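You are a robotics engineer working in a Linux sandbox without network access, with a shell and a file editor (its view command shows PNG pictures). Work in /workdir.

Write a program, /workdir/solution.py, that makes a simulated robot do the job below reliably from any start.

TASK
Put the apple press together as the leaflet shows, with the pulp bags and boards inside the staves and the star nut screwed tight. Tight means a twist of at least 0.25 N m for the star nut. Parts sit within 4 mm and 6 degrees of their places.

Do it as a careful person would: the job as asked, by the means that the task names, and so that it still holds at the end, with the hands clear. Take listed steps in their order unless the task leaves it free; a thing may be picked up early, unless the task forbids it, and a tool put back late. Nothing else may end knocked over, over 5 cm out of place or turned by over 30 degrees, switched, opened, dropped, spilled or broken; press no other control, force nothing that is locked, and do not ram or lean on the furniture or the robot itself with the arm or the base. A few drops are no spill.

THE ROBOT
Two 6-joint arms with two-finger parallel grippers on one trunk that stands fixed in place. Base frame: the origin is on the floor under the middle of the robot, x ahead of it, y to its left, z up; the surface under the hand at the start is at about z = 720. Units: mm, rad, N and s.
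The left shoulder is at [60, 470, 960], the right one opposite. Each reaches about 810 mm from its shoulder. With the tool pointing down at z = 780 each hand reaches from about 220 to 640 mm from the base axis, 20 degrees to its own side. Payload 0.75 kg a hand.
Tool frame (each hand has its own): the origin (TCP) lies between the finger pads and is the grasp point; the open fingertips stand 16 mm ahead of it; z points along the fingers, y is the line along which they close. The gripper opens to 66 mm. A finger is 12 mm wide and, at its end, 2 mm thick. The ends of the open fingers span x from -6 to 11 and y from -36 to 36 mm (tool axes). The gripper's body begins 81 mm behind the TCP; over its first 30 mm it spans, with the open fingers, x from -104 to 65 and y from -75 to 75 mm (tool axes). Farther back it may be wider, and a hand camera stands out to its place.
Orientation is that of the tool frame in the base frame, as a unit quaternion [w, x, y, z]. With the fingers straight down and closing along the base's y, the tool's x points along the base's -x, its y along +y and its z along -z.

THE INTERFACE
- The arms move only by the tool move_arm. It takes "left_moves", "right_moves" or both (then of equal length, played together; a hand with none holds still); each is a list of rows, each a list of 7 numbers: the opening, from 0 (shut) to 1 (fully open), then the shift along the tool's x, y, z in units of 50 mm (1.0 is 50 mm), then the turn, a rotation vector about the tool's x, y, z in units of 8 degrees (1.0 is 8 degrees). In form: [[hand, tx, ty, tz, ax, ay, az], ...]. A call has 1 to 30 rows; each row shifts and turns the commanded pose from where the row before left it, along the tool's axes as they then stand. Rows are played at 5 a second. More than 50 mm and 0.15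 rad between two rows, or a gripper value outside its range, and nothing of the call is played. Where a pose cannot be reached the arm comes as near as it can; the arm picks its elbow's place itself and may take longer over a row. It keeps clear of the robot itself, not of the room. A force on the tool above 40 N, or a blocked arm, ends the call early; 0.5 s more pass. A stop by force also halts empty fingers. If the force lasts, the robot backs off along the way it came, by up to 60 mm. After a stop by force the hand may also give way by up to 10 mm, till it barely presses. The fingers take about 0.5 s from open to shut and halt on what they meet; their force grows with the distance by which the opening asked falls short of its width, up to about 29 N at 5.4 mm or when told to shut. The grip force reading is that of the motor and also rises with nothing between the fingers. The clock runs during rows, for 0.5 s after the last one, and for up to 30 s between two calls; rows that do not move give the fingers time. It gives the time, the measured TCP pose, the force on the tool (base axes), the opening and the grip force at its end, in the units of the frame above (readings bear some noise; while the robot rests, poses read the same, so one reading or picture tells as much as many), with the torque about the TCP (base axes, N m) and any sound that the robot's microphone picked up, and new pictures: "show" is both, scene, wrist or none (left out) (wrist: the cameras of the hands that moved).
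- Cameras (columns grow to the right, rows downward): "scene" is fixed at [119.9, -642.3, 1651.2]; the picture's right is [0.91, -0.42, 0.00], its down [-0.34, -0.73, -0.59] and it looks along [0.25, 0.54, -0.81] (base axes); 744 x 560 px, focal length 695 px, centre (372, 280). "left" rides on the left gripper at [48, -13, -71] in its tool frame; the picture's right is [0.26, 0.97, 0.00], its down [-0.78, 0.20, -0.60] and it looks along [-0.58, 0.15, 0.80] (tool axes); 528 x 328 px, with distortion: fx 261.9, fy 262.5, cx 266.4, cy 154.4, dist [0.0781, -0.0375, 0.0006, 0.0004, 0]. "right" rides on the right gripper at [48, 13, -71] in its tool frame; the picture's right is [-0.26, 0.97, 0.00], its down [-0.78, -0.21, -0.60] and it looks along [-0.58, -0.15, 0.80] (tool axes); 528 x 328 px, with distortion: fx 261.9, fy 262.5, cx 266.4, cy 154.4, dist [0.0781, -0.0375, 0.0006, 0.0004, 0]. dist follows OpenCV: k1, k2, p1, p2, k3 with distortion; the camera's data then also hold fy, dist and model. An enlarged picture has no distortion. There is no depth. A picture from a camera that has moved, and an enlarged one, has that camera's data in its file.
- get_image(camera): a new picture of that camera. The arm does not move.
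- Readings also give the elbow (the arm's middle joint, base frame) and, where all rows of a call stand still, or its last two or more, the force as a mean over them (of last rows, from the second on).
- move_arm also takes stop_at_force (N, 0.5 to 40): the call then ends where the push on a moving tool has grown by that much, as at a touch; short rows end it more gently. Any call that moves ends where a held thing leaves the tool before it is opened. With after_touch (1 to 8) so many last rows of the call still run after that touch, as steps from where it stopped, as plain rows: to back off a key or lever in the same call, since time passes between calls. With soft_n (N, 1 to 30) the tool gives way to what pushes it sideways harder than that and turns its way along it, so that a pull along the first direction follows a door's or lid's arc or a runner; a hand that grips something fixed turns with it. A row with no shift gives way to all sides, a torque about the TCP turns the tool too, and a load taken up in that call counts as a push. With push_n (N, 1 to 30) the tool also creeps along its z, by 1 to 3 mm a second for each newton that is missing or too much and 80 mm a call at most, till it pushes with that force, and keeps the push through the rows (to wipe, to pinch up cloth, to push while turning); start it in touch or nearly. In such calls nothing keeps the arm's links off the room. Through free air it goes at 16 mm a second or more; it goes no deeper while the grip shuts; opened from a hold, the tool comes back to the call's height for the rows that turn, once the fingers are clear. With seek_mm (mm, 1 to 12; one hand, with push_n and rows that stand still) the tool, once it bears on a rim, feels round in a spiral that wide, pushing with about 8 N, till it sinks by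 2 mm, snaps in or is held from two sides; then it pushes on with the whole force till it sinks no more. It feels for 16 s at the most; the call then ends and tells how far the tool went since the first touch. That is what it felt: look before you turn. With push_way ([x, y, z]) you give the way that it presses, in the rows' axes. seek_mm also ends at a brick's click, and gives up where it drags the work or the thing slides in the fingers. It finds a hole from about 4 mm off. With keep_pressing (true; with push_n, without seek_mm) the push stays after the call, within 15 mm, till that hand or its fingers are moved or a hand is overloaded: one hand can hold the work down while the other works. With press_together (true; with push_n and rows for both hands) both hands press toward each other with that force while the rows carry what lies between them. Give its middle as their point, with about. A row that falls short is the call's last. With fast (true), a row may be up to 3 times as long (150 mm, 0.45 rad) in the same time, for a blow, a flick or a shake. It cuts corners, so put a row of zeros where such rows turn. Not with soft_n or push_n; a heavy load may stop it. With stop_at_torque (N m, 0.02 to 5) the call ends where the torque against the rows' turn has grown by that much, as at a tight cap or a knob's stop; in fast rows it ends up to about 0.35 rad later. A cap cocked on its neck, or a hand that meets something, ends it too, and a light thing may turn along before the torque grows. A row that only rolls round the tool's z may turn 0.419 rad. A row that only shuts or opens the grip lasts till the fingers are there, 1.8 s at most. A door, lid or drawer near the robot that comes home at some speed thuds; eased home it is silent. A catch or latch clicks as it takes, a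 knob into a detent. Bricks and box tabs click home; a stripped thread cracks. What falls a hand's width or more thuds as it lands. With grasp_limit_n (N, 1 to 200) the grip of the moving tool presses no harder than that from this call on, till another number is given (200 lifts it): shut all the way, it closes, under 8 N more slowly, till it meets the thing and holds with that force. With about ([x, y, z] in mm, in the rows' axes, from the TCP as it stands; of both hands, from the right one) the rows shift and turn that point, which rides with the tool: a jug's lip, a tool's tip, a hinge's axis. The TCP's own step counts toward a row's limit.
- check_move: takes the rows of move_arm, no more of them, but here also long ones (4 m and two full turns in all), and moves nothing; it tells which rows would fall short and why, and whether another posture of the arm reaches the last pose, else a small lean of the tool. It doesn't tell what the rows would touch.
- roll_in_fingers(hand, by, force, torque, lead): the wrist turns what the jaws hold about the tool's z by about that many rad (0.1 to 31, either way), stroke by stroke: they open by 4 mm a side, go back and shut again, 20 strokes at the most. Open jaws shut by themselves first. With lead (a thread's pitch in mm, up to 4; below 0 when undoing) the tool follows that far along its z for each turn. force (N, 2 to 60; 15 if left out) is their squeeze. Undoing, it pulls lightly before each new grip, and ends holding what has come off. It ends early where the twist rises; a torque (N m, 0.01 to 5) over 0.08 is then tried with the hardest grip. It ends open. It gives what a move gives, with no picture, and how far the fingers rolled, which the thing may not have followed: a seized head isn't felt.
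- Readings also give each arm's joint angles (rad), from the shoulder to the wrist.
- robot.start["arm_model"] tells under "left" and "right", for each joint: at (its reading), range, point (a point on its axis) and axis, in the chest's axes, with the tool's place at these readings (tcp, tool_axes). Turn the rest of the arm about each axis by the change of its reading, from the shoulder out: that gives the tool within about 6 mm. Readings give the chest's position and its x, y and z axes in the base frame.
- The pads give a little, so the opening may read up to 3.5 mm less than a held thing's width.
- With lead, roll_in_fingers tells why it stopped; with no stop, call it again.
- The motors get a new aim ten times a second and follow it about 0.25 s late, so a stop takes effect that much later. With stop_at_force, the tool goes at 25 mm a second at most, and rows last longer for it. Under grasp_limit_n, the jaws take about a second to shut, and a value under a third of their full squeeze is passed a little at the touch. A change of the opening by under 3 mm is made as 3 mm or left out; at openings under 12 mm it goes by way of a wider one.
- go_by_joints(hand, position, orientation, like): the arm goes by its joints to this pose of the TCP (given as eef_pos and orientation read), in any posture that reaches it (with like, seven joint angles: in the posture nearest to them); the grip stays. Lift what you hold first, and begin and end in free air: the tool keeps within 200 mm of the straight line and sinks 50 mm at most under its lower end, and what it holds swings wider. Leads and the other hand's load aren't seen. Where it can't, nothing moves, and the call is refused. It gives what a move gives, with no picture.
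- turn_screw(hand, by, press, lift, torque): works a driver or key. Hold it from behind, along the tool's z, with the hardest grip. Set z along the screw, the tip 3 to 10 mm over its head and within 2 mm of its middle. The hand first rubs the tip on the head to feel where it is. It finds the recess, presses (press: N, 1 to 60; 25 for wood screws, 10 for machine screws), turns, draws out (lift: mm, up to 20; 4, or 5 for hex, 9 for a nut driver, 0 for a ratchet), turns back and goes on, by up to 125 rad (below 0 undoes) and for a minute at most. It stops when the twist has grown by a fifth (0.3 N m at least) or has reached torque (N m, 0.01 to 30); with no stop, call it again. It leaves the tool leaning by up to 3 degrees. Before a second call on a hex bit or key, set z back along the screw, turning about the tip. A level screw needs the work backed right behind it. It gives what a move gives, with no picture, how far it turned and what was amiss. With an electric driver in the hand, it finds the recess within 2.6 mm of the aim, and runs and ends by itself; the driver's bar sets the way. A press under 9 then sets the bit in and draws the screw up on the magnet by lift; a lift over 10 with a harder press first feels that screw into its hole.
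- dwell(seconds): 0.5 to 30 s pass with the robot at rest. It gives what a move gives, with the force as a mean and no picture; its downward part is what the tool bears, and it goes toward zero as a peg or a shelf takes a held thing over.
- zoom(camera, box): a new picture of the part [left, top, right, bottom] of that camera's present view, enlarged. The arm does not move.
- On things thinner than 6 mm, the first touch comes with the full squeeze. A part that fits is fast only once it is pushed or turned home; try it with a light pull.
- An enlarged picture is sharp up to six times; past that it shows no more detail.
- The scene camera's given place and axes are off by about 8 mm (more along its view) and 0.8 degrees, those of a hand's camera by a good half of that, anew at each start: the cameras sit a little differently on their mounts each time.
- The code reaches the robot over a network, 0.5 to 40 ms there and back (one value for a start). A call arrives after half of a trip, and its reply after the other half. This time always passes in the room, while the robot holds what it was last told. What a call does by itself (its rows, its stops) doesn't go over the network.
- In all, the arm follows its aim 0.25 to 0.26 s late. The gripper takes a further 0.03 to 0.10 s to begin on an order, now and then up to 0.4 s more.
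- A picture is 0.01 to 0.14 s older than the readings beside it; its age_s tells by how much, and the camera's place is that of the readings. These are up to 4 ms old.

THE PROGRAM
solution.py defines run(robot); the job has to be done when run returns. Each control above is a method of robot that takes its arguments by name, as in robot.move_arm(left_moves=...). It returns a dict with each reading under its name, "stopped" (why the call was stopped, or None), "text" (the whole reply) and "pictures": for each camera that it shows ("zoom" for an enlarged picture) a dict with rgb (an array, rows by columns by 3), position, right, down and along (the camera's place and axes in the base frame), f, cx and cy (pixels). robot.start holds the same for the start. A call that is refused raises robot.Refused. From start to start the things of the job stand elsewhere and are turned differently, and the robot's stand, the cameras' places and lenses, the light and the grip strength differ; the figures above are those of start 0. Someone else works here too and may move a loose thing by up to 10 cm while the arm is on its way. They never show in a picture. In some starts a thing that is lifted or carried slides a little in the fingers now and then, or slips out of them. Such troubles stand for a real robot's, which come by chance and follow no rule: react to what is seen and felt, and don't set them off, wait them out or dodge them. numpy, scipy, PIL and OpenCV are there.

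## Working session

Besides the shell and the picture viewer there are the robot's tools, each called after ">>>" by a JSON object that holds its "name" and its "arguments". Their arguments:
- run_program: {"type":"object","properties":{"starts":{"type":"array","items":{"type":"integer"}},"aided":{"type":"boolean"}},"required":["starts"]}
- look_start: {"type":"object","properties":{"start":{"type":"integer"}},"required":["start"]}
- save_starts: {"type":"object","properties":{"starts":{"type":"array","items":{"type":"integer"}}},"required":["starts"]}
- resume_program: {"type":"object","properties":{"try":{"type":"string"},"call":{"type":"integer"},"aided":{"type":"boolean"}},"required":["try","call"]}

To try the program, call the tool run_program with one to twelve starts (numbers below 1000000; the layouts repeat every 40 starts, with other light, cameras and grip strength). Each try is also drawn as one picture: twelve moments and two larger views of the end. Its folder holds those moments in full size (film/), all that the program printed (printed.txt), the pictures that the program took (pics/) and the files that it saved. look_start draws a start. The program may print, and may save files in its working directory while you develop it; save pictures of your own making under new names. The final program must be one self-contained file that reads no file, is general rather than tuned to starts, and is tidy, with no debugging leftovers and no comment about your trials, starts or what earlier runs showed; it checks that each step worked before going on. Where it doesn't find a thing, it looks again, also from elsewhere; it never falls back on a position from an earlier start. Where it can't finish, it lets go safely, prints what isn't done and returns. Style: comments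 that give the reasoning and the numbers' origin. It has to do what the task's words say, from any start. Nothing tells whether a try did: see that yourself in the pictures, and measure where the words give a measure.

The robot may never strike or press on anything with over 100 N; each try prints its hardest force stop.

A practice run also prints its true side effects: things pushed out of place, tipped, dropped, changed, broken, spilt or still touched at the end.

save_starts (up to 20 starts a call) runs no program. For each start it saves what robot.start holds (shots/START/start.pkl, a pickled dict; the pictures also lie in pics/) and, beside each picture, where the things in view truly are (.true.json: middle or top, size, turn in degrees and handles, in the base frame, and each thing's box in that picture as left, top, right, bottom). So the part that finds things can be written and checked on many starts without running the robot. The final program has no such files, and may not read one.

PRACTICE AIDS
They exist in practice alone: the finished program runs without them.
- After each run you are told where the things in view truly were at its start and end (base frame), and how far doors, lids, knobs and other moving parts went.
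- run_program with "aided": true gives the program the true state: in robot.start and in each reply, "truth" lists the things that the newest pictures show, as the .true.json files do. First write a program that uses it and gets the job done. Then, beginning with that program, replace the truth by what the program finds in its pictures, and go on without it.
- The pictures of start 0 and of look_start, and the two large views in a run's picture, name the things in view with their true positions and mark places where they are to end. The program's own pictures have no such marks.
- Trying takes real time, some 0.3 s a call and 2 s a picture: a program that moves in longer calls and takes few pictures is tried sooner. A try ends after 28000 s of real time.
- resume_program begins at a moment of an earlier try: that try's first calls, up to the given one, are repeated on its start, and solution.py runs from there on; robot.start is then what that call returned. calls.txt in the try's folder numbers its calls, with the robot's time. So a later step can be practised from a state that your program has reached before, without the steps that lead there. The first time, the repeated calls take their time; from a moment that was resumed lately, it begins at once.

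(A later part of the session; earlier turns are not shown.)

```bash
cd /workdir && cat src/p80_shoves.py src/p60_cell.py
```

```text
# ------------------------------------------------------------------ shoves
# What no pinch can get hold of is first moved with the fingertips.  A toppled bag is wider than the fingers open,
# so it is steered to the work board and tipped up over that board's edge.  A flat thing that lies too far out
# is dragged nearer, and one that has landed on its edge is felled.

TIP = np.array([3.0, 0.0, 16.0])    # midway between the fingers' ends, in the tool's axes
OVERHANG = 0.3                      # the share of a thing's radius that may stick out over the table's edge
PUSHES = list(product((30, 70, 120), (130, -130, 320, -320, 1e5)))      # lengths and radii


def pointing(tilt, roll=0.0):
    """The tool with its fingertips at the origin, leaning from straight down towards x.  Angles in degrees."""
    return turn(Y, rad(180 - tilt)) @ turn(Z, rad(roll)) @ shift(*-TIP)


def bend(length, radius):
    """The pose reached by going so far along x while turning left with this radius."""
    return shift(y=radius) @ turn(Z, length / radius) @ shift(y=-radius)


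def footing(thing, axis):
    """A frame on the table under a thing's middle, x along one of the thing's axes, and how it would lie on that."""
    place = shift(*thing.middle[:2], TABLE) @ turn(Z, math.atan2(thing.T[1, axis], thing.T[0, axis]))
    return place, thing.kind.resting(inv(place) @ thing.T)


class Shove:
    """Tool poses that should leave a thing at `end`: in free air, just short of it, a row apart, and in free air."""

    def __init__(self, cell, thing, tools, opening, end):
        self.thing, self.opening, self.end, self.cost = thing, opening, end, np.inf
        ways = np.array([tools, tools @ shift(*TIP) @ turn(Z, math.pi) @ shift(*-TIP)])     # the hand either way round
        options = [(strain(q, tools).max(), arm, tools, q) for arm in cell.arms
                   for tools, q in zip(ways, arm.joints_for(ways)) if np.abs(np.diff(q, axis=0)).max() < 0.5]
        for cost, arm, tools, q in sorted((o for o in options if o[0] < np.inf), key=lambda o: o[0]):
            obstacles = cell.obstacles(None, but=[thing])
            solids = (arm.solids(posture, opening) for posture in [*q[1:-2:4], *q[[-2, -1, 0]]])
            if all(Placed(s[:2]).gap(obstacles, 2) >= 2 and Placed(s[2:]).gap(obstacles, 8) >= 8 for s in solids):
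                self.cost, self.arm, self.tools = cost, arm, tools
                break

    def __bool__(self):
        return bool(self.cost < np.inf)


class Shoves(Hands):
    """Planning and making shoves."""

    def open_lane(self, thing, poses):
        """Whether a thing can slide on through these poses, off a work board perhaps, but never against one."""
        corners, others = thing.kind.solids[0].corners, self.neighbours(thing)
        was_over, room = self.on_board(apply(poses[0], corners), 4).any(), Placed(thing.solids(poses[0])).gap(others, 6)
        core = corners + OVERHANG * (thing.kind.mesh.middle - corners)
        for T in poses[1:]:
            over = self.on_board(apply(T, corners), -3).any()
            if (over > was_over or not self.uncluttered(apply(T, core)).all()
                    or Placed(thing.solids(T)).gap(others, 6) < room):
                return False
            was_over = over
        return True

    # A toppled bag.  It lies as `rest` on the frame `place`, and is pushed along that frame's x.

    def tipping(self, bag, place, rest, edge):
        """Push the bag's far end till its foot meets an edge, and on in an arc about that edge till it stands."""
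        x, y, _ = (inv(edge) @ place)[:3, 3]
        pivot = edge @ shift(0, y, BOARD_TOP - TABLE)
        end = pivot @ turn(Y, math.pi / 2) @ inv(pivot) @ edge @ shift(-42.5, y) @ rest
        if not (-120 < x < -40 and abs(y) < 110 and abs(heading(inv(edge) @ place)) < rad(20)
                and self.open_lane(bag, [place @ rest, edge @ shift(-47, y) @ rest])
                and Placed(bag.solids(end)).gap(self.neighbours(bag), 20) >= 20):
            return None
        # The tips start 24 mm up its end face, 6 mm short of it.  These radii keep them on it with 5 to 15 N.
        arc = [pivot @ pose(rot(Y * rad(a)) @ X * -np.interp(a, (10, 45, 80), (80, 78, 84)))
               @ pointing(np.interp(a, (14, 60), (30, 20))) for a in np.linspace(10, 97, 13)]
        # Where something is in a finger's way, the tips keep closer together and off the middle, and start steeper.
        for (short, up, tilt), (opening, aside) in product(((53, 24, 30), (51, 28, 16)),
                                                           ((20, 0), (14, 0), (14, 6), (14, -6), (14, 11), (14, -11))):
            start = pose(apply(place, (-short, 0, up)), edge[:3, :3]) @ pointing(tilt)
            shares = np.arange(0, 1, 7 / apart(arc[0], start)[0])
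            tools = [start @ shift(z=-55), *(nudged(start, difference(arc[0], start) * s) for s in shares), *arc,
                     shift(z=40) @ arc[-1]]
            shove = Shove(self, bag, pose(aside * edge[:3, 1]) @ tools, opening, end)
            if shove:
                shove.cost += abs(aside) / 6 + max(abs(y) - 75, 0) / 10     # near a corner it stands less firmly
                return shove
        return None

    def steering(self, bag, place, rest, length, radius):
        """Push the bag with the fingertips well apart, so that it follows them round a bend."""
        places = [place @ bend(s, radius) for s in range(-10, length + 1, 5)]
        level = self.level_under(BAG, places[-1], rest, OVERHANG)
        if not (level and self.open_lane(bag, [p @ rest for p in places[2::4] + places[-1:]])):
            return None
        # Its end is flat and high.  Its side is met low down, or it would roll; there it either slopes or overhangs.
        low = 12 + (BOARD_TOP - TABLE) * self.on_board(place[None, :3, 3])[0]
        stances = ([(47, 25, 30), (47, 28, 14), (48, 30, 4)] if abs(rest[0, 2]) > 0.7 else
                   [(50, low, 15), (50, low, 30)] if rest[2, 1] > 0 else [(36, low, 50)])
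        for x, z, tilt in stances:
            tools = np.array(places + [places[-3]]) @ shift(-x, 0, z) @ pointing(tilt)
            tools = np.array([tools[0] @ shift(z=-55), *tools, tools[-1] @ shift(z=-55)])
            shove = Shove(self, bag, tools, 44, shift(z=level - TABLE) @ places[-1] @ rest)
            if shove:
                return shove
        return None

    def righting(self, bag):
        """The first shove on the best way to stand a bag up: some pushes, as in parking, and then the tip."""
        quarters = [turn(Z, rad(90 * k)) for k in range(4)]
        edges = [footing(*self.all_of(MAT), 0)[0] @ quarter @ shift(-135) for quarter in quarters]

        place, rest = footing(bag, 2)
        goals = [edge @ shift(-75, y) for edge in edges for y in range(-90, 91, 30)
                 if self.tipping(bag, edge @ shift(-75, y), rest, edge)]
        goals = np.reshape(goals, (-1, 4, 4))

        def remoteness(T):
            far = np.linalg.norm(goals[:, :2, 3] - apply(T, BAG.mesh.middle)[:2], axis=1)
            return np.min(np.maximum(far - 25, 0) / 35 + 2.5 * np.abs(goals[:, :3, 1] @ T[:3, 2]), initial=20)

        # The most promising way is followed up first, and a push is worked out only when its turn has come.
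        queue, been, best = [(0, 0, place, rest, None, None)], set(), (np.inf, None)
        while queue and queue[0][0] < best[0] and len(been) < 300:
            _, cost, place, rest, push, first = queue.pop(0)
            there = place @ bend(*push) if push else place
            key = (*np.round(there[:2, 3] / 20), *np.round((there @ rest)[:2, 2] * 4))
            shove = push and key not in been and self.steering(bag, place, rest, *push)
            if push and not shove:
                continue
            been.add(key)
            cost, first = cost + (shove.cost / 2 if push else 0), first or shove
            for place, rest in [(there @ quarter, inv(quarter) @ rest) for quarter in quarters]:
                lengthwise = abs(rest[0, 2]) > 0.7
                for tip in filter(None, (self.tipping(bag, place, rest, edge) for edge in edges if lengthwise)):
                    best = min(best, (cost + tip.cost, first or tip), key=lambda b: b[0])
                for push in PUSHES:
                    further = cost + (1 if lengthwise else 1.4) + push[0] / 200
                    queue.append((further + remoteness(place @ bend(*push) @ rest), further, place, rest, push, first))
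            queue.sort(key=lambda entry: entry[0])
        return best[1]

    # A flat thing out of reach.

    def holds_on(self, thing, arm):
        """Tool poses and openings with which one pad's edge bears on a thing's top and the other finger hangs free.

        The fingers are slippery but for their pads, which face each other.  So the hand leans, and is rolled so that
        one finger is the lower by most of the thing's height.
        """
        points, body = apply(thing.T, thing.kind.mesh.points), Placed(thing.solids())
        rim, drop = points[points[:, 2] > points[:, 2].max() - 2.5], min(np.ptp(points[:, 2]) - 5, 12)
        away = thing.middle - shoulder(arm.sign)
        for point in rim[::len(rim) // 16 + 1]:
            point = point + 9 * unit((thing.middle - point) * [1, 1, 0])
            for tilt, aside, roll in product((28, 36, 44, 52), (0, 20, -20), (90, 65, 115)):
                opening = drop / (math.sin(rad(tilt)) * math.sin(rad(roll)))
                T = (pose(point) @ turn(Z, math.atan2(away[1], away[0]) + rad(aside)) @ pointing(tilt, roll)
                     @ shift(y=-opening / 2))
                if opening > 12 and Placed(hand_solids(T, opening)[1:2]).gap(body, 4) >= 4:
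                    yield T, opening

    def dragging(self, thing):
        """The drag that best brings a flat thing towards where it can be taken."""
        arm, (place, rest), drags = self.nearest_arm(thing.middle), footing(thing, 0), []
        home = unit((shoulder(arm.sign) - thing.middle) * [1, 1, 0])
        for degrees, length in product(range(-90, 91, 30), (40, 70, 100)):
            way = [pose(rot(Z * rad(degrees)) @ home * s) for s in range(0, length + 1, 5)]
            if self.level_under(thing.kind, way[-1] @ place, rest) and self.open_lane(thing, way[::2] @ thing.T):
                taking = self.taking(Berth(self, thing, way[-1] @ thing.T, LIFT, 8.5))
                drags.append((min(taking, 3 * DETOUR) + abs(degrees) / 60 - way[-1][:3, 3] @ home / 100, way))
        holds = list(self.holds_on(thing, arm))
        for _, way in sorted(drags, key=lambda d: d[0])[:4]:
            path = np.array([shift(z=30), shift(z=8), *way, shift(z=40) @ way[-1]])
            best = min((Shove(self, thing, path @ T, opening, way[-1] @ thing.T) for T, opening in holds),
                       key=lambda shove: shove.cost, default=None)
            if best:
                best.tools[2:-1] = shift(z=-8) @ best.tools[2:-1]       # the soft arm then presses with about 6 N
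                return best
        return None

    # Anything else.

    def jab(self, thing, place, end):
        """A push along x from a frame within a thing, with the hand leaning that way or else as its reach demands."""
        away, body = thing.middle - shoulder(self.nearest_arm(thing.middle).sign), Placed(thing.solids())
        for aim, tilt in product((heading(place), math.atan2(away[1], away[0])), (30, 15, 50)):
            line = np.array([pose(apply(place, X * s)) @ turn(Z, aim) @ pointing(tilt) for s in range(-120, 40, 4)])
            k = next((k for k, T in enumerate(line[:-8]) if Placed(hand_solids(T, 14)).gap(body, 1) < 1), 0)
            tools = [line[k - 3] @ shift(z=-55), *line[k - 3:k + 8], line[k + 5], line[k + 5] @ shift(z=-55)]
            shove = k >= 3 and Shove(self, thing, np.array(tools), 14, end)
            if shove:
                return shove
        return None

    def poking(self, thing):
        """The short push that does most good, if any does: it fells what stands on edge and shifts what is hemmed in."""
        points, others, pokes = apply(thing.T, thing.kind.mesh.points), self.neighbours(thing), []

        def plight(T):
            taking = self.taking(Berth(self, thing, T, LIFT, 5))
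            return min(taking, 4 * DETOUR) - Placed(thing.solids(T)).gap(others, 60) / 20

        foot = shift(z=points[:, 2].min() - TABLE) @ footing(thing, 2 * (45 < lean(thing.T) < 135))[0]
        for place in [foot @ turn(Z, rad(degrees)) for degrees in range(0, 360, 30)]:
            front, _, top = apply(inv(place), points).max(0)
            thin = front < 0.35 * top
            end = place @ (shift(front) @ turn(Y, math.pi / 2) @ shift(-front) if thin else shift(28)) @ inv(place) @ thing.T
            shove = self.open_lane(thing, [thing.T, end]) and self.jab(thing, place @ shift(z=top - 11 if thin else 7), end)
            if shove:
                pokes.append((plight(end) + shove.cost / 2 - 3 * thin, shove))
        cost, shove = min(pokes, key=lambda poke: poke[0], default=(np.inf, None))
        return shove if cost < plight(thing.T) else None

    def handy(self, thing):
        return not toppled(thing) and self.taking(self.source(thing)) < 3 * DETOUR

    def coaxing(self, thing):
        """A shove that leads straight to a thing's being handy, if there is one."""
        if thing.kind in (BOARD, BLOCK, WASHER):
            return self.poking(thing) if 15 < lean(thing.T) < 165 else self.dragging(thing)
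        return toppled(thing) and self.righting(thing)

    def hindrance(self, thing):
        """A loose part that has to be moved aside, with nearer ones perhaps, before a thing can be got at."""
        things = self.things
        parts = [t for t in things if t.kind in (BOARD, BLOCK, WASHER, NUT) and t is not thing and not t.seat
                 and math.dist(t.middle, thing.middle) < 300 and self.handy(t)]
        for part in sorted(parts, key=lambda t: math.dist(t.middle, thing.middle)):
            self.things = [t for t in self.things if t is not part]
            if self.handy(thing) or self.coaxing(thing):
                break
        else:
            part = None
        self.things = things
        return part

    def make(self, shove):
        """Returns False if the thing is no longer where the plan took it to be."""
        arm, tools = shove.arm, shove.tools
        self.go(self.other(arm), HOME)
        if not self.hover(arm, tools[0], shove.opening, shove.thing, (3, 4)):
            return False
        arm.glide(tools[1], speed=0.3)
        self.bring(arm, tools[1], tools[3], TIP, 1.5, 3)
        arm.glide(tools[2], speed=0.15, gain=0)
        arm.follow(list(arm.joints_for(tools[3:-1])), gain=0)
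        arm.glide(tools[-1], speed=0.15, gain=0)
        shove.thing.put(shove.end, spread(4, 4))
        return True


# ------------------------------------------------------------ the work cell

class Stuck(Exception):
    """A step could not be done; the text says which."""


TABLE_TOP = Solid(box(-400, 1400, -1200, 1200, TABLE - 100, TABLE))
STAND = Solid(box(-400, 163, -620, 620, 0, 835))            # what the arms are bolted to
# Till the things are found, all the room that they and the leaflet could fill is kept out of.
UNEXPLORED = [Solid(box(200, 1400, -800, 800, TABLE, TABLE + SPINDLE_TOP + 15)),
              Solid(box(580, 1400, -500, 500, TABLE, TABLE + 330))]
# Loose things may be moved unseen, and there is clutter.  None of it is higher than this.
HEADROOM = TABLE + 110
HOME = np.array([0.0, -0.65, 2.1, 0.0, 1.45, 0.0])           # drawn in over the stand, out of the other arm's way


def reachable(q, margin=0.0):
    return ((q > Q_LOW + margin) & (q < Q_HIGH - margin)).all(-1)


def effort(q0, q1):
    """About the seconds that a move between two postures takes."""
    return (np.abs(q1 - q0) * [2.5, 2.5, 2.0, 1.3, 1.3, 1.3]).max(-1)


class Cell:
    """The robot and what it believes to be around it: looking, and moving without touching anything."""

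    def __init__(self, robot):
        self.robot, self.belief, self.arms = robot, Belief(), []
        self.arms += [Arm(robot, self.belief, name, self.arms) for name in ("left", "right")]
        self.scene = Camera(self.belief, "scene", robot.start["pictures"]["scene"])
        self.cameras = [self.scene] + [arm.camera for arm in self.arms]
        self.things, self.unexplored = [], UNEXPLORED
        self.random = np.random.default_rng(0)

    def other(self, arm):
        return self.arms[arm is self.arms[0]]

    def add(self, kind, T, doubt):
        self.things.append(Thing(self.belief, kind, T, doubt))
        return self.things[-1]

    def all_of(self, kind):
        return [t for t in self.things if t.kind is kind]

    # Moving.

    def obstacles(self, arm, but=()):
        """All that this arm and its load must not touch; with no arm, all that is not the robot's or in its hands."""
        pairs = [(s, np.eye(4)) for s in [TABLE_TOP, STAND] + self.unexplored]
        pairs += [s for thing in self.things if thing not in but and thing.holder is None for s in thing.solids()]
        return Placed(pairs + (self.other(arm).with_load(self.other(arm).q) if arm else []))

    def route(self, arm, q0, q1, margin=18.0):
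        """Postures that lead from q0 to q1 by straight, free legs: the quickest of some detours, or None."""
        obstacles = self.obstacles(arm)
        ends = [Placed(arm.with_load(q)) for q in (q0, q1)]
        gaps = [end.gap(obstacles, margin) for end in ends]

        def free(a, b):
            n = int(effort(a, b) / 0.07) + 1
            for k in sorted(range(1, n + 1), key=lambda k: -(k & -k)):       # coarse to fine
                q = a + (b - a) * k / n
                solids = Placed(arm.with_load(q))
                # Where an end lies low, or closer to something than the margin, the way may too, near that end.
                height = min(end.low[:, 2].min() - 8 + 0.7 * np.linalg.norm((solids.low - end.low)[0, :2])
                             for end in ends)
                need = min([margin] + [g - 1.5 + 25 * effort(q, end) for g, end in zip(gaps, (q0, q1))])
                if solids.low[:, 2].min() < min(height, HEADROOM) or solids.gap(obstacles, margin) < need:
                    return False
            return True

        def exits(q):
            """The hand raised, or drawn back along its fingers."""
            T = arm.tool_at(q)
            out = arm.joints_for(np.array([S for h in (50, 110) for S in (shift(z=h) @ T, T @ shift(z=-h))]))
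            return [e for e in out if reachable(e) and effort(e, q) < 1.5] + [q + h * lift for h in (0.1, 0.25, 0.5)]

        def toll(way):
            """A load is carried low, so that it would not fall far."""
            height = arm.tool_at(np.array(way))[:, 2, 3].max() if arm.load else 0
            return sum(effort(a, b) + 0.5 for a, b in zip(way, way[1:])) + height / 60

        lift = np.array([0, -1, 0, 0, 0, 0])
        pairs = [(a, b) for a in exits(q0) for b in exits(q1)]
        ways = [[]] + [[(q0 + q1) / 2 + h * lift] for h in (0.1, 0.2, 0.35, 0.5)] + [[a, b] for a, b in pairs]
        for k in range(300):
            a, b = pairs[k % len(pairs)]
            size = self.random.uniform(0.3, 1.3) * np.array([0.3, 0.25, 0.3, 0.4, 0.4, 0.4])
            via = a + (b - a) * self.random.uniform() + size * (self.random.normal(size=6) + 0.8 * lift)
            ways.append([[via], [via, b], [a, via], [a, via, b]][k % 4])
        ways = [[q0] + way + [q1] for way in ways if all(reachable(q) for q in way)]
        for way in sorted(ways, key=toll):
            if all(free(a, b) for a, b in zip(way, way[1:])):
                return way
        return None

    def go(self, arm, q):
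        """Go to a posture; the other arm draws back first if it is in the way."""
        way, other = self.route(arm, arm.q, q), self.other(arm)
        if way is None and other.load is None and effort(other.q, HOME) > 0.2:
            other.follow(other.through(self.route(other, other.q, HOME) or []))
            way = self.route(arm, arm.q, q)
        way = way or self.route(arm, arm.q, q, 8.0)
        if way is None:
            raise Stuck(f"the {arm.name} arm finds no free way")
        arm.follow(arm.through(way))

    # Looking.

    def robot_solids(self):
        solids = self.arms[0].solids() + self.arms[1].solids() + [(STAND, np.eye(4))]
        return solids + [(LIMBS[0], a.frames_at(a.q)[0]) for a in self.arms]

    def bodies(self, but=()):
        return [(t.kind.mesh, t.T) for t in self.things if t not in but and t.kind is not MAT]

    def picture(self, camera, points=None, border=12.0):
        """A new picture, enlarged (six times at most) to these points and `border` mm round them."""
        low, high = np.zeros(2), camera.size.astype(float)
        if points is not None:
            seen = apply(inv(camera.T), points)
            seen = seen[seen[:, 2] > 20]
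            if len(seen):
                uv = seen[:, :2] / seen[:, 2:] * camera.f + camera.centre
                pad = border * camera.f / np.median(seen[:, 2])
                low, high = np.clip(uv.min(0) - pad, 0, high), np.clip(uv.max(0) + pad, 0, high)
        size = camera.size * np.clip(((high - low) / camera.size).max(), 1 / 6, 1)
        corner = np.clip((low + high - size) / 2, 0, camera.size - size)
        reply = self.robot.zoom(camera=camera.name, box=np.round(np.r_[corner, corner + size]).astype(int).tolist())
        return Picture(camera, reply["pictures"]["zoom"], self.robot_solids())

    def fit(self, thing, pictures):
        return Fit(thing, pictures, self.bodies(but=[thing]))

    def in_sight(self, T, camera, points, bodies):
        """The share of the points that this camera would see from pose T."""
        view = inv(T)
        seen = apply(view, points)
        uv = seen[:, :2] / np.maximum(seen[:, 2:], 1) * camera.f + camera.centre
        inside = (seen[:, 2] > 40) & ((uv > 12) & (uv < camera.size - 12)).all(1)
        return np.mean(inside & ~hidden(seen, [(body, view @ at) for body, at in bodies]))

    def viewpoint(self, arm, points, distance, elevation=(35, 88), cost=None, share=0.8, but=(), avoid=None,
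                  screens=None):
        """A free posture whose camera sees the points from within these distances (mm) and elevations (deg)."""
        n, camera = 1500, arm.camera
        azimuth, up = self.random.uniform(-math.pi, math.pi, n), np.radians(self.random.uniform(*elevation, n))
        along = -np.c_[np.cos(up) * np.cos(azimuth), np.cos(up) * np.sin(azimuth), np.sin(up)]
        right = np.cross(along, self.random.normal(size=(n, 3)))
        right /= np.linalg.norm(right, axis=1, keepdims=True)
        T = np.tile(np.eye(4), (n, 1, 1))
        T[:, :3, :3] = np.stack([right, np.cross(along, right), along], 2)
        T[:, :3, 3] = np.mean(points, 0) - along * self.random.uniform(*distance, (n, 1))
        # The fingers stand in the picture's lower part, so the points are put above its middle.
        T = T @ turn(X, rad(-6 if arm.width > 50 else -21))
        q = arm.joints_for(T @ inv(camera.mount))
        T, q = T[reachable(q, 0.1)], q[reachable(q, 0.1)]
        costs = effort(arm.q, q) + (cost(T, q) if cost else 0)
        obstacles = self.obstacles(arm)
        bodies = self.bodies(but) + (screens or self.other(arm).solids()) + [(STAND, np.eye(4))]
        for k in np.argsort(costs)[:150]:
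            solids = Placed(arm.with_load(q[k]))
            if (solids.low[:, 2].min() > HEADROOM and solids.gap(obstacles, 25) >= 25
                    and (avoid is None or solids.gap(avoid, 45) >= 45)
                    and self.in_sight(T[k], camera, points, bodies + solids.pairs[:2]) >= share):
                return q[k]
        return None
```

```bash
cd /workdir && cat src/p72_survey.py
```

```text
# ------------------------------------------------------------------ survey

WORK_AREA = np.array([170, 780, -680, 600])     # x from, to, y from, to: the table as far as an arm reaches
TILE = 10.0             # the table is mapped in squares of this size
TILES = np.array([[(x, y, TABLE) for y in np.arange(*WORK_AREA[2:], TILE)] for x in np.arange(*WORK_AREA[:2], TILE)])
# Round the rim and on the spindle's top; a camera that has these in view sees the whole pan.
PAN_POINTS = np.r_[ring(circle(92, 16), 46), [[0, 0, SPINDLE_TOP]]]
SPOUT_POINTS = np.array([[0, -99, 30], [0, -104, 28], [0, -109, 24]])
PAN_DOUBT = spread((25, 25, 0.3), (0.03, 0.03, 5))      # it stands flat on the table
LIKE_ENOUGH = 0.33      # close up, parts come to a likeness of 0.45 to 0.8, and grain and shadows to under 0.25


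def around(point, *reach):
    """The part of the work area within so many mm of a point: one number, or one for each of its four bounds."""
    bounds = point[[0, 0, 1, 1]] + np.multiply(reach, [-1, 1, -1, 1])
    return np.clip(bounds, WORK_AREA[[0, 0, 2, 2]], WORK_AREA[[1, 1, 3, 3]])


def samples(thing, T=None):
    """Some points all over a thing's surface, a little outside it; of the pan, those that parts do not cover."""
    if thing.kind is PAN:
        return apply(thing.T, PAN_POINTS)
    mesh = thing.kind.mesh
    some = slice(None, None, len(mesh.points) // 40 + 1)
    return apply(thing.T if T is None else T, mesh.points[some] + 0.5 * mesh.outward[some])


class Survey(Cell):
    """Finding the pan, calibrating on it, and finding everything else."""

    def __init__(self, robot):
        super().__init__(robot)
        self.pan = None
        self.sighted = {}                           # each camera's pose when it was last corrected by the pan
        self.bare = np.zeros(TILES.shape[:2])       # above 0 where the table was seen with nothing on it
        self.probe = Thing(self.belief, PAN, np.eye(4), spread(1, 1))      # stands in for candidates

    def nearest_arm(self, point):
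        return min(self.arms, key=lambda arm: np.linalg.norm(point - shoulder(arm.sign)))

    def weigh(self, kind, T, doubt, pictures):
        """Fit a candidate: its likeness and its pose."""
        self.probe.kind = kind
        self.probe.put(T, doubt)
        fit = Fit(self.probe, pictures, self.bodies())
        return fit.likeness, fit.T

    # The pan is the landmark for everything else.

    def find_pan(self):
        for arm in sorted(self.arms, key=lambda a: abs(a.tool[1, 3])):
            self.go(arm, HOME)
        for x, y in ((430, -30), (430, -30), (400, -220), (400, 160), (560, -30)):
            arm = self.arms[y < 0] if abs(y) > 100 else self.arms[self.random.integers(2)]
            q = self.viewpoint(arm, np.array([[x, y, TABLE + 40]]), (380, 430), (62, 88))
            if q is not None:
                self.go(arm, q)
                pictures = [self.picture(arm.camera)]
                weighed = [self.weigh(PAN, T, spread((6, 6, 0.3), (0.03, 0.03, 8)), pictures)
                           for T in search(PAN, pictures, WORK_AREA, TABLE, 5)]
                value, T = max(weighed, key=lambda w: w[0], default=(0, None))
                if value > LIKE_ENOUGH:
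                    self.pan = self.add(PAN, shift(*T[:2, 3], TABLE) @ turn(Z, heading(T)), PAN_DOUBT)
                    return
        raise Stuck("the pan was not found")

    def calibrate(self):
        """Show the pan to each hand's camera from all sorts of postures."""
        views = []
        for arm in sorted(self.arms, key=lambda a: -effort(a.q, HOME)):
            been = [arm.q]

            def sameness(_, q):
                distance = np.min([np.linalg.norm((q - b) * [2, 2, 2, 1, 1.5, 0.7], axis=1) for b in been], 0)
                return -2.5 * np.minimum(distance, 1.8)

            for elevation in ((65, 88), (50, 70), (30, 50), (55, 80), (30, 50), (40, 60)):
                points = samples(self.pan)
                q = self.viewpoint(arm, points, (240, 380), elevation, sameness, 0.75)
                if q is not None:
                    self.go(arm, q)
                    been.append(q)
                    views.append((self.picture(arm.camera, points, 35), [a.reading for a in self.arms]))
                    self.sight_pan(views[-1][0])
            self.go(arm, HOME)
        # The first fits began degrees off, where errors do not add up linearly.  So all are done again.
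        now = [a.reading for a in self.arms]
        for owner in self.arms + [a.camera for a in self.arms]:
            self.belief.restart(owner.block, np.diag(owner.doubt ** 2))
        self.pan.put(self.pan.T, PAN_DOUBT)
        good = []
        for picture, readings in views + [(None, now)]:
            for arm, reading in zip(self.arms, readings):
                arm.arrive(reading)
            if picture and self.sight_pan(picture):
                good.append(picture.freeze())
        if any(sum(p.camera is a.camera for p in good) < 3 for a in self.arms):
            raise Stuck("the arms could not be calibrated on the pan")
        self.find_spout(good)
        self.sight_pan(self.picture(self.scene, samples(self.pan), 45))

    def sight_pan(self, picture):
        """Correct a camera and its arm by the pan.  Returns whether the picture shows enough of it."""
        fit = self.fit(self.pan, [picture])
        good = fit.amount > 40 and fit.likeness > 0.3 and fit.surprise < 9
        if good:
            fit.accept()
            self.sighted[picture.camera] = picture.T
        return good

    def find_spout(self, pictures):
        """Turn the pan's frame by whole pockets till its -y is where something red sticks out from the rim."""
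        ways = [self.pan.T @ turn(Z, rad(30 * k)) for k in range(12)]
        red = []
        for T in ways:
            points = apply(T, SPOUT_POINTS)
            red.append(np.mean([0] + [v for p in pictures
                                      for v in p.colour_of(points, "red")[self.outside_pan(p, points)]]))
        order = np.argsort(red)
        if red[order[-1]] < red[order[-2]] + 0.15:
            raise Stuck("the pan's spout was not made out")
        self.pan.relabel(turn(Z, rad(30 * order[-1])))

    def outside_pan(self, picture, points):
        """Which points a picture shows against something else than the pan."""
        eye = picture.T[:3, 3]
        beyond = points + (points - eye) * ((points[:, 2] - TABLE - 10) / (eye[2] - points[:, 2]))[:, None]
        return unhidden(picture, beyond, self.bodies())

    # The loose things.

    def cover(self, region, times):
        """Wide pictures, frozen, that show each place in a region so many times."""
        places = np.stack(np.meshgrid(np.arange(*region[:2], 45.0), np.arange(*region[2:], 45.0), TABLE + 25),
                          -1).reshape(-1, 3)
        places = places[np.linalg.norm(places - self.pan.middle, axis=1) > 110]
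        lacking, pictures, eyes = np.full(len(places), float(times)), [], [np.zeros(3)]
        near = np.linalg.norm(places[:, None] - places, axis=2) < 130

        def sameness(T, _):
            return -np.minimum(np.min([np.linalg.norm(T[:, :3, 3] - e, axis=1) for e in eyes], 0), 150) / 100

        for arm in sorted(self.arms, key=lambda a: -effort(a.q, HOME)):
            mine = np.array([self.nearest_arm(p) is arm for p in places])
            for _ in range(3 * times):
                worst = np.argmax(near @ (lacking * mine))
                if near[worst] @ (lacking * mine) < 5:
                    break
                some = near[worst] & (lacking > 0)
                q = self.viewpoint(arm, places[some], (300, 420), (48, 85), sameness, 0.7)
                if q is None:
                    lacking[some] *= 0.4
                    continue
                self.go(arm, q)
                pictures.append(self.picture(arm.camera))
                self.sight_pan(pictures[-1])
                eyes.append(pictures[-1].freeze().T[:3, 3])
                seen = unhidden(pictures[-1], places, self.bodies()) & (np.linalg.norm(places - eyes[-1], axis=1) < 540)
                lacking = np.maximum(lacking - seen, 0)
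        return pictures

    def candidates(self, kind, pictures, region, count, level=(TABLE + BOARD_TOP) / 2):
        """Places in frozen pictures where a thing of this kind may be, as (likeness, pose), the surest first."""
        weighed = []
        for T in search(kind, pictures, region, level, count):
            middle = apply(T, kind.mesh.middle)
            near = [p for p in pictures if unhidden(p, middle[None], self.bodies())[0]]
            near = sorted(near, key=lambda p: np.linalg.norm(p.T[:3, 3] - middle) / p.f)[:4]
            if near and (kind in (RACK, LEAFLET) or self.off_table(middle) < 2 * TILE):
                doubt = spread((6, 6, 0.5), (0.1, 0.1, 2)) if kind in (RACK, LEAFLET) else spread(4, 4)
                value, T = self.weigh(kind, T, doubt, near)
                weighed.append((value * (0.7 if len(near) == 1 else 1), T))
        return sorted(weighed, key=lambda w: -w[0])

    def vacant(self, kind, T):
        """Whether a thing could be at T without lying in another."""
        others = Placed([s for t in self.things if t.kind not in (MAT, TRAY) for s in t.solids()])
        return Placed([(s, T) for s in kind.solids]).gap(others, 0) > -5

    def confirm(self, things):
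        """Look closely at each thing from two directions.  Those that prove not to be there are returned."""
        ways = {t: [-Z] for t in things}        # from which it has been looked at
        good = {t: [] for t in things}          # the pictures that show it
        false = []

        def novelty(thing, eyes):
            way = (eyes - thing.middle) / np.linalg.norm(eyes - thing.middle, axis=-1, keepdims=True)
            return np.min([np.linalg.norm(way - old, axis=-1) for old in ways[thing]], 0)

        def note(thing, way, picture):
            ways[thing].append(way)
            good[thing] += [picture.freeze()] if picture else []
            if len(good[thing]) == 2:
                self.ground(thing, good.pop(thing))
            elif len(ways[thing]) - len(good[thing]) > 2:
                false.append(thing)
                del good[thing]

        while good:
            target = min(good, key=lambda t: min(np.linalg.norm(t.middle - a.tool[:3, 3]) for a in self.arms))
            arm, q = self.nearest_arm(target.middle), None
            for share, far in ((0.9, 320), (0.6, 450)):
                q = q if q is not None else self.viewpoint(
                    arm, samples(target), (190, far), (35, 85),
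                    lambda T, _: -4 * np.minimum(novelty(target, T[:, :3, 3]), 0.6), share, but=[target])
            if q is None:
                note(target, Z, None)
                continue
            self.go(arm, q)
            eye = arm.camera.T[:3, 3]
            for thing in list(good):
                bodies = self.bodies(but=[thing]) + self.robot_solids()
                if thing is target or (novelty(thing, eye) > 0.4 and np.linalg.norm(eye - thing.middle) < 400 and
                                       self.in_sight(arm.camera.T, arm.camera, samples(thing), bodies) > 0.9):
                    picture = self.picture(arm.camera, samples(thing), 22)
                    fit = self.fit(thing, [picture])
                    if thing.kind is HOOP and fit.likeness > LIKE_ENOUGH:
                        self.find_lugs(thing, fit)
                        fit = self.fit(thing, [picture])
                    note(thing, unit(eye - thing.middle), picture if fit.likeness > LIKE_ENOUGH else None)
        return false

    def ground(self, thing, pictures):
        """Fit a thing to these pictures: flat on what is under it, unless some other pose fits clearly better.

        Left free, an outline can slip onto a shadow or an inner edge, which makes it some millimetres too low.
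        """
        free = self.fit(thing, pictures)
        thing.put(free.T, spread(1.5, 1.5))
        T, (x, y, z) = thing.T, thing.middle
        rest = max((rest @ S for rest, _ in thing.kind.rests for S in GRASPS[thing.kind].symmetries),
                   key=lambda rest: T[2, :3] @ rest[2, :3])
        level = BOARD_TOP if self.on_board(thing.middle[None]) else TABLE
        height = level + apply(rest, thing.kind.mesh.middle)[2]
        R = rot(np.cross(T[:3, :3] @ rest[2, :3], Z)) @ T[:3, :3]
        flat = pose((x, y, height), R) @ shift(*-thing.kind.mesh.middle)
        corners = apply(flat, thing.kind.mesh.corners)
        # What sticks into a board when laid flat on the table is in truth propped on that board's edge.
        propped = level == TABLE and self.on_board(corners[corners[:, 2] < BOARD_TOP - 2], 3).any()
        if T[2, :3] @ rest[2, :3] > math.cos(rad(15)) and abs(z - height) < 14 and not propped:
            thing.put(flat, spread((4, 4, 0.3), (0.3, 0.3, 3)))
            fit = self.fit(thing, pictures)
            if fit.likeness > free.likeness - 0.08:
                thing.put(fit.T, spread((1.2, 1.2, 0.4), (0.4, 0.4, 1)))
            else:
                thing.put(T, spread(1.5, 1.5))

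    def on_board(self, points, inset=0):
        """Which of these points lie over one of the work boards, by at least so many mm."""
        over = np.zeros(len(points), bool)
        for board in self.all_of(MAT) + self.all_of(TRAY):
            corners, at = board.kind.solids[0].corners[:, :2], apply(inv(board.T), points)[:, :2]
            over |= ((at > corners.min(0) + inset) & (at < corners.max(0) - inset)).all(1)
        return over

    def find_lugs(self, hoop, fit):
        """The band fits equally well at any turn and outweighs the lugs, so they are sought by themselves."""
        lugs, turns = Mesh(*LUGS), np.radians(np.arange(-90, 90, 2.0))
        support = np.zeros(len(turns))
        for picture, d in zip(fit.pictures, fit.delta.reshape(-1, 7)):
            for k, angle in enumerate(turns):
                o = Outline(picture, lugs, moved(fit.start, d) @ turn(Z, angle), picture.robot_solids)
                edges = picture.edges_at(o.uv, direction_bins(o.normals), 2)
                red = picture.colour_at(o.within, "red")
                support[k] += o.weights @ (edges + 0.3 * red) / (o.weights.sum() + 10)
        best = turns[np.argmax(support + 0.02 * (turns == 0))]
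        if abs(best) > rad(3):
            hoop.relabel(turn(Z, best))
            hoop.loosen(spread(0, (0, 0, 2)))

    def hunt(self, things, pictures, region):
        """Find these things in frozen pictures, and make sure of each.  Returns those that were not found."""
        self.things = [t for t in self.things if t not in things]
        kinds = dict.fromkeys(t.kind for t in things)
        places = {k: [T for value, T in self.candidates(k, pictures, region, 3 + 3 * sum(t.kind is k for t in things))
                      if value > 0.15] for k in kinds}
        missing = list(things)
        for _ in range(4):
            tried = []
            for thing in missing:
                places[thing.kind] = [T for T in places[thing.kind] if self.vacant(thing.kind, T)]
                if places[thing.kind]:
                    thing.put(places[thing.kind].pop(0), spread(4, 4))
                    self.things.append(thing)
                    tried.append(thing)
            if not tried:
                break
            false = self.confirm(tried)
            self.things = [t for t in self.things if t not in false]
            missing = [t for t in missing if t not in self.things]
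        return missing

    def find_leaflet(self):
        """It stands behind the pan, higher than anything else."""
        x, y = self.pan.T[:2, 3]
        pictures = []
        for arm in self.arms * 2:
            q = self.viewpoint(arm, np.array([[x + 250, y, TABLE + 110]]), (430, 600), (25, 55),
                               lambda T, _: -3 * T[:, 0, 2])
            if q is not None:
                self.go(arm, q)
                pictures.append(self.picture(arm.camera).freeze())
                self.go(arm, HOME)
            if len(pictures) > 1:
                for value, T in self.candidates(LEAFLET, pictures, (x + 150, x + 480, y - 300, y + 300), 4, TABLE)[:1]:
                    if value > LIKE_ENOUGH:
                        self.add(LEAFLET, T, spread(2, 1))
                        self.unexplored = UNEXPLORED[:1]
                        return
        raise Stuck("the leaflet was not found")

    def best_views(self, pictures, kind, T):
        return sorted(pictures, key=lambda p: -unhidden(p, apply(T, kind.mesh.points[::7])).sum())[:4]

    def find_rack(self, pictures):
        """The staves and the work board that they stand on."""
        def wooden(T):
            points = apply(T, ring(rectangle(100, 200) + [170, 0], 0))
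            return np.mean([0] + [v for p in pictures for v in p.colour_of(points, "beech")[unhidden(p, points)]])

        value, T = max(self.candidates(RACK, pictures, WORK_AREA, 4, BOARD_TOP), key=lambda c: c[0], default=(0, None))
        if value > 0.25:
            # Shifted by one socket it would fit nearly as well, so those places are weighed too.
            near = self.best_views(pictures, RACK, T)
            T = max((self.weigh(RACK, T @ shift(x, y), spread((2, 2, 0.5), (0.1, 0.1, 1)), near)
                     for x, y in ((0, 0), (0, 44), (0, -44), (62, 0), (-62, 0))), key=lambda w: w[0])[1]
            # Its board goes on for 250 mm on one side of the staves.
            T = max((T, T @ turn(Z, math.pi)), key=wooden)
            self.add(TRAY, T, spread(1, 0.5))
            for socket in SOCKETS:
                self.add(STAVE, T @ socket, spread((1.5, 1.5, 1), (1, 1, 2)))

    def square_patch(self):
        """How well (2 at best) and where the table's map shows a gap like the other work board, beyond the pan."""
        y, rack = self.pan.T[1, 3], self.all_of(TRAY)[0].T[1, 3]
        grid, found = np.moveaxis(np.mgrid[-24:25, -24:25] * TILE, 0, -1), []
        for angle in np.radians(np.arange(-44, 46, 2.0)):
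            outside = np.abs(grid @ rot(Z * angle)[:2, :2]).max(2) - 135
            within, around = outside < -3, (outside > 3) & (outside < 35)
            pattern = around / around.sum() - within / within.sum()
            match = cv2.filter2D(np.sign(self.bare), -1, pattern, borderType=cv2.BORDER_CONSTANT)
            match *= (TILES[..., 1] - y) * (y - rack) > 0
            found.append((match.max(), pose(TILES.reshape(-1, 3)[match.argmax()]) @ turn(Z, angle)))
        return max(found, key=lambda f: f[0])

    def find_mat(self, pictures):
        """Its edges are easily mixed up with its grain, so they only refine what the map shows."""
        value, T = self.square_patch()
        if value > 1.1:
            near = self.best_views(pictures, MAT, T)
            self.add(MAT, self.weigh(MAT, T, spread((5, 5, 0.3), (0.1, 0.1, 1.5)), near)[1], spread(2, 1))

    def map_table(self, pictures):
        """Its edges differ from start to start, and there are cloths and other things on it."""
        places = TILES.reshape(-1, 3)
        for picture in pictures:
            votes = unhidden(picture, places, self.bodies()) * (picture.colour_of(places, "blue") - 0.5)
            self.bare += votes.reshape(self.bare.shape)

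    def off_table(self, points):
        """How far (mm) points lie outside the table's outline.  The floor out there has the colour of oak."""
        known = [TILES[ndimage.binary_opening(self.bare > 0, iterations=2)]]
        known += [apply(b.T, b.kind.solids[0].corners) for b in self.all_of(MAT) + self.all_of(TRAY) + [self.pan]]
        sides = ConvexHull(np.concatenate(known)[:, :2]).equations
        return (points[..., :2] @ sides[:, :2].T + sides[:, 2]).max(-1)

    def map_under(self, parts):
        """What these hid of the table is bare as well."""
        table = self.off_table(TILES) < 0
        for part in parts:
            self.bare[table & (np.linalg.norm((TILES - part.middle)[..., :2], axis=2) < part.kind.mesh.radius + 20)] = 1

    def uncluttered(self, points):
        """Which of these points lie over the bare table or a work board."""
        tiles = np.round((points - TILES[0, 0])[:, :2] / TILE).astype(int)
        bare = np.pad(self.bare, 1)[tuple(np.clip(tiles + 1, 0, np.array(self.bare.shape) + 1).T)] > 0
        return bare | self.on_board(points, -TILE)

    def level_under(self, kind, place, rest, overhang=0):
        """The height at which a thing would lie firmly there, on the bare table or a work board, or else None."""
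        points = apply(rest, kind.mesh.points)
        shadow = np.mgrid[-1:1:7j, -1:1:7j].reshape(2, -1).T * (np.abs(points).max(0)[:2] + 6)
        shadow, feet = apply(place, ring(shadow, 0)), apply(place, points[points[:, 2] < 1])
        if not self.uncluttered(shadow + overhang * (place[:3, 3] - shadow)).all():
            return None
        if not self.on_board(shadow).any():
            return TABLE
        # It may stick out over a board's edge, as long as it is borne well past its middle in every direction.
        spans = (feet - feet.mean(0))[:, :2] @ circle(1, 12).T
        borne = spans[self.on_board(feet, 4)].max(0, initial=0) > 0.4 * spans.max(0)
        return BOARD_TOP if borne.all() else None

    def survey(self):
        self.find_pan()
        self.calibrate()
        self.find_leaflet()
        missing = parts = [Thing(self.belief, kind, np.eye(4), spread(1, 1))
                           for kind in (HOOP, BAG, BAG, BLOCK, NUT, WASHER, BOARD, BOARD)]
        # The parts are laid out within an arm's length of the pan; failing that, the whole table is searched.
        for region in (around(self.pan.middle, 220, 200, 480, 440), WORK_AREA, WORK_AREA):
            pictures = self.cover(region, 3)
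            if not self.all_of(TRAY):
                self.find_rack(pictures)
            self.map_table(pictures)
            if self.all_of(TRAY) and not self.all_of(MAT):
                self.find_mat(pictures)
            if self.all_of(MAT):
                missing = self.hunt(missing, pictures, WORK_AREA)
            if not missing:
                self.map_under(parts)
                self.unexplored = []
                return
        lost = [t.kind.name for t in missing] + [k.name for k in (TRAY, MAT) if not self.all_of(k)]
        raise Stuck("not found: " + ", ".join(lost))
```

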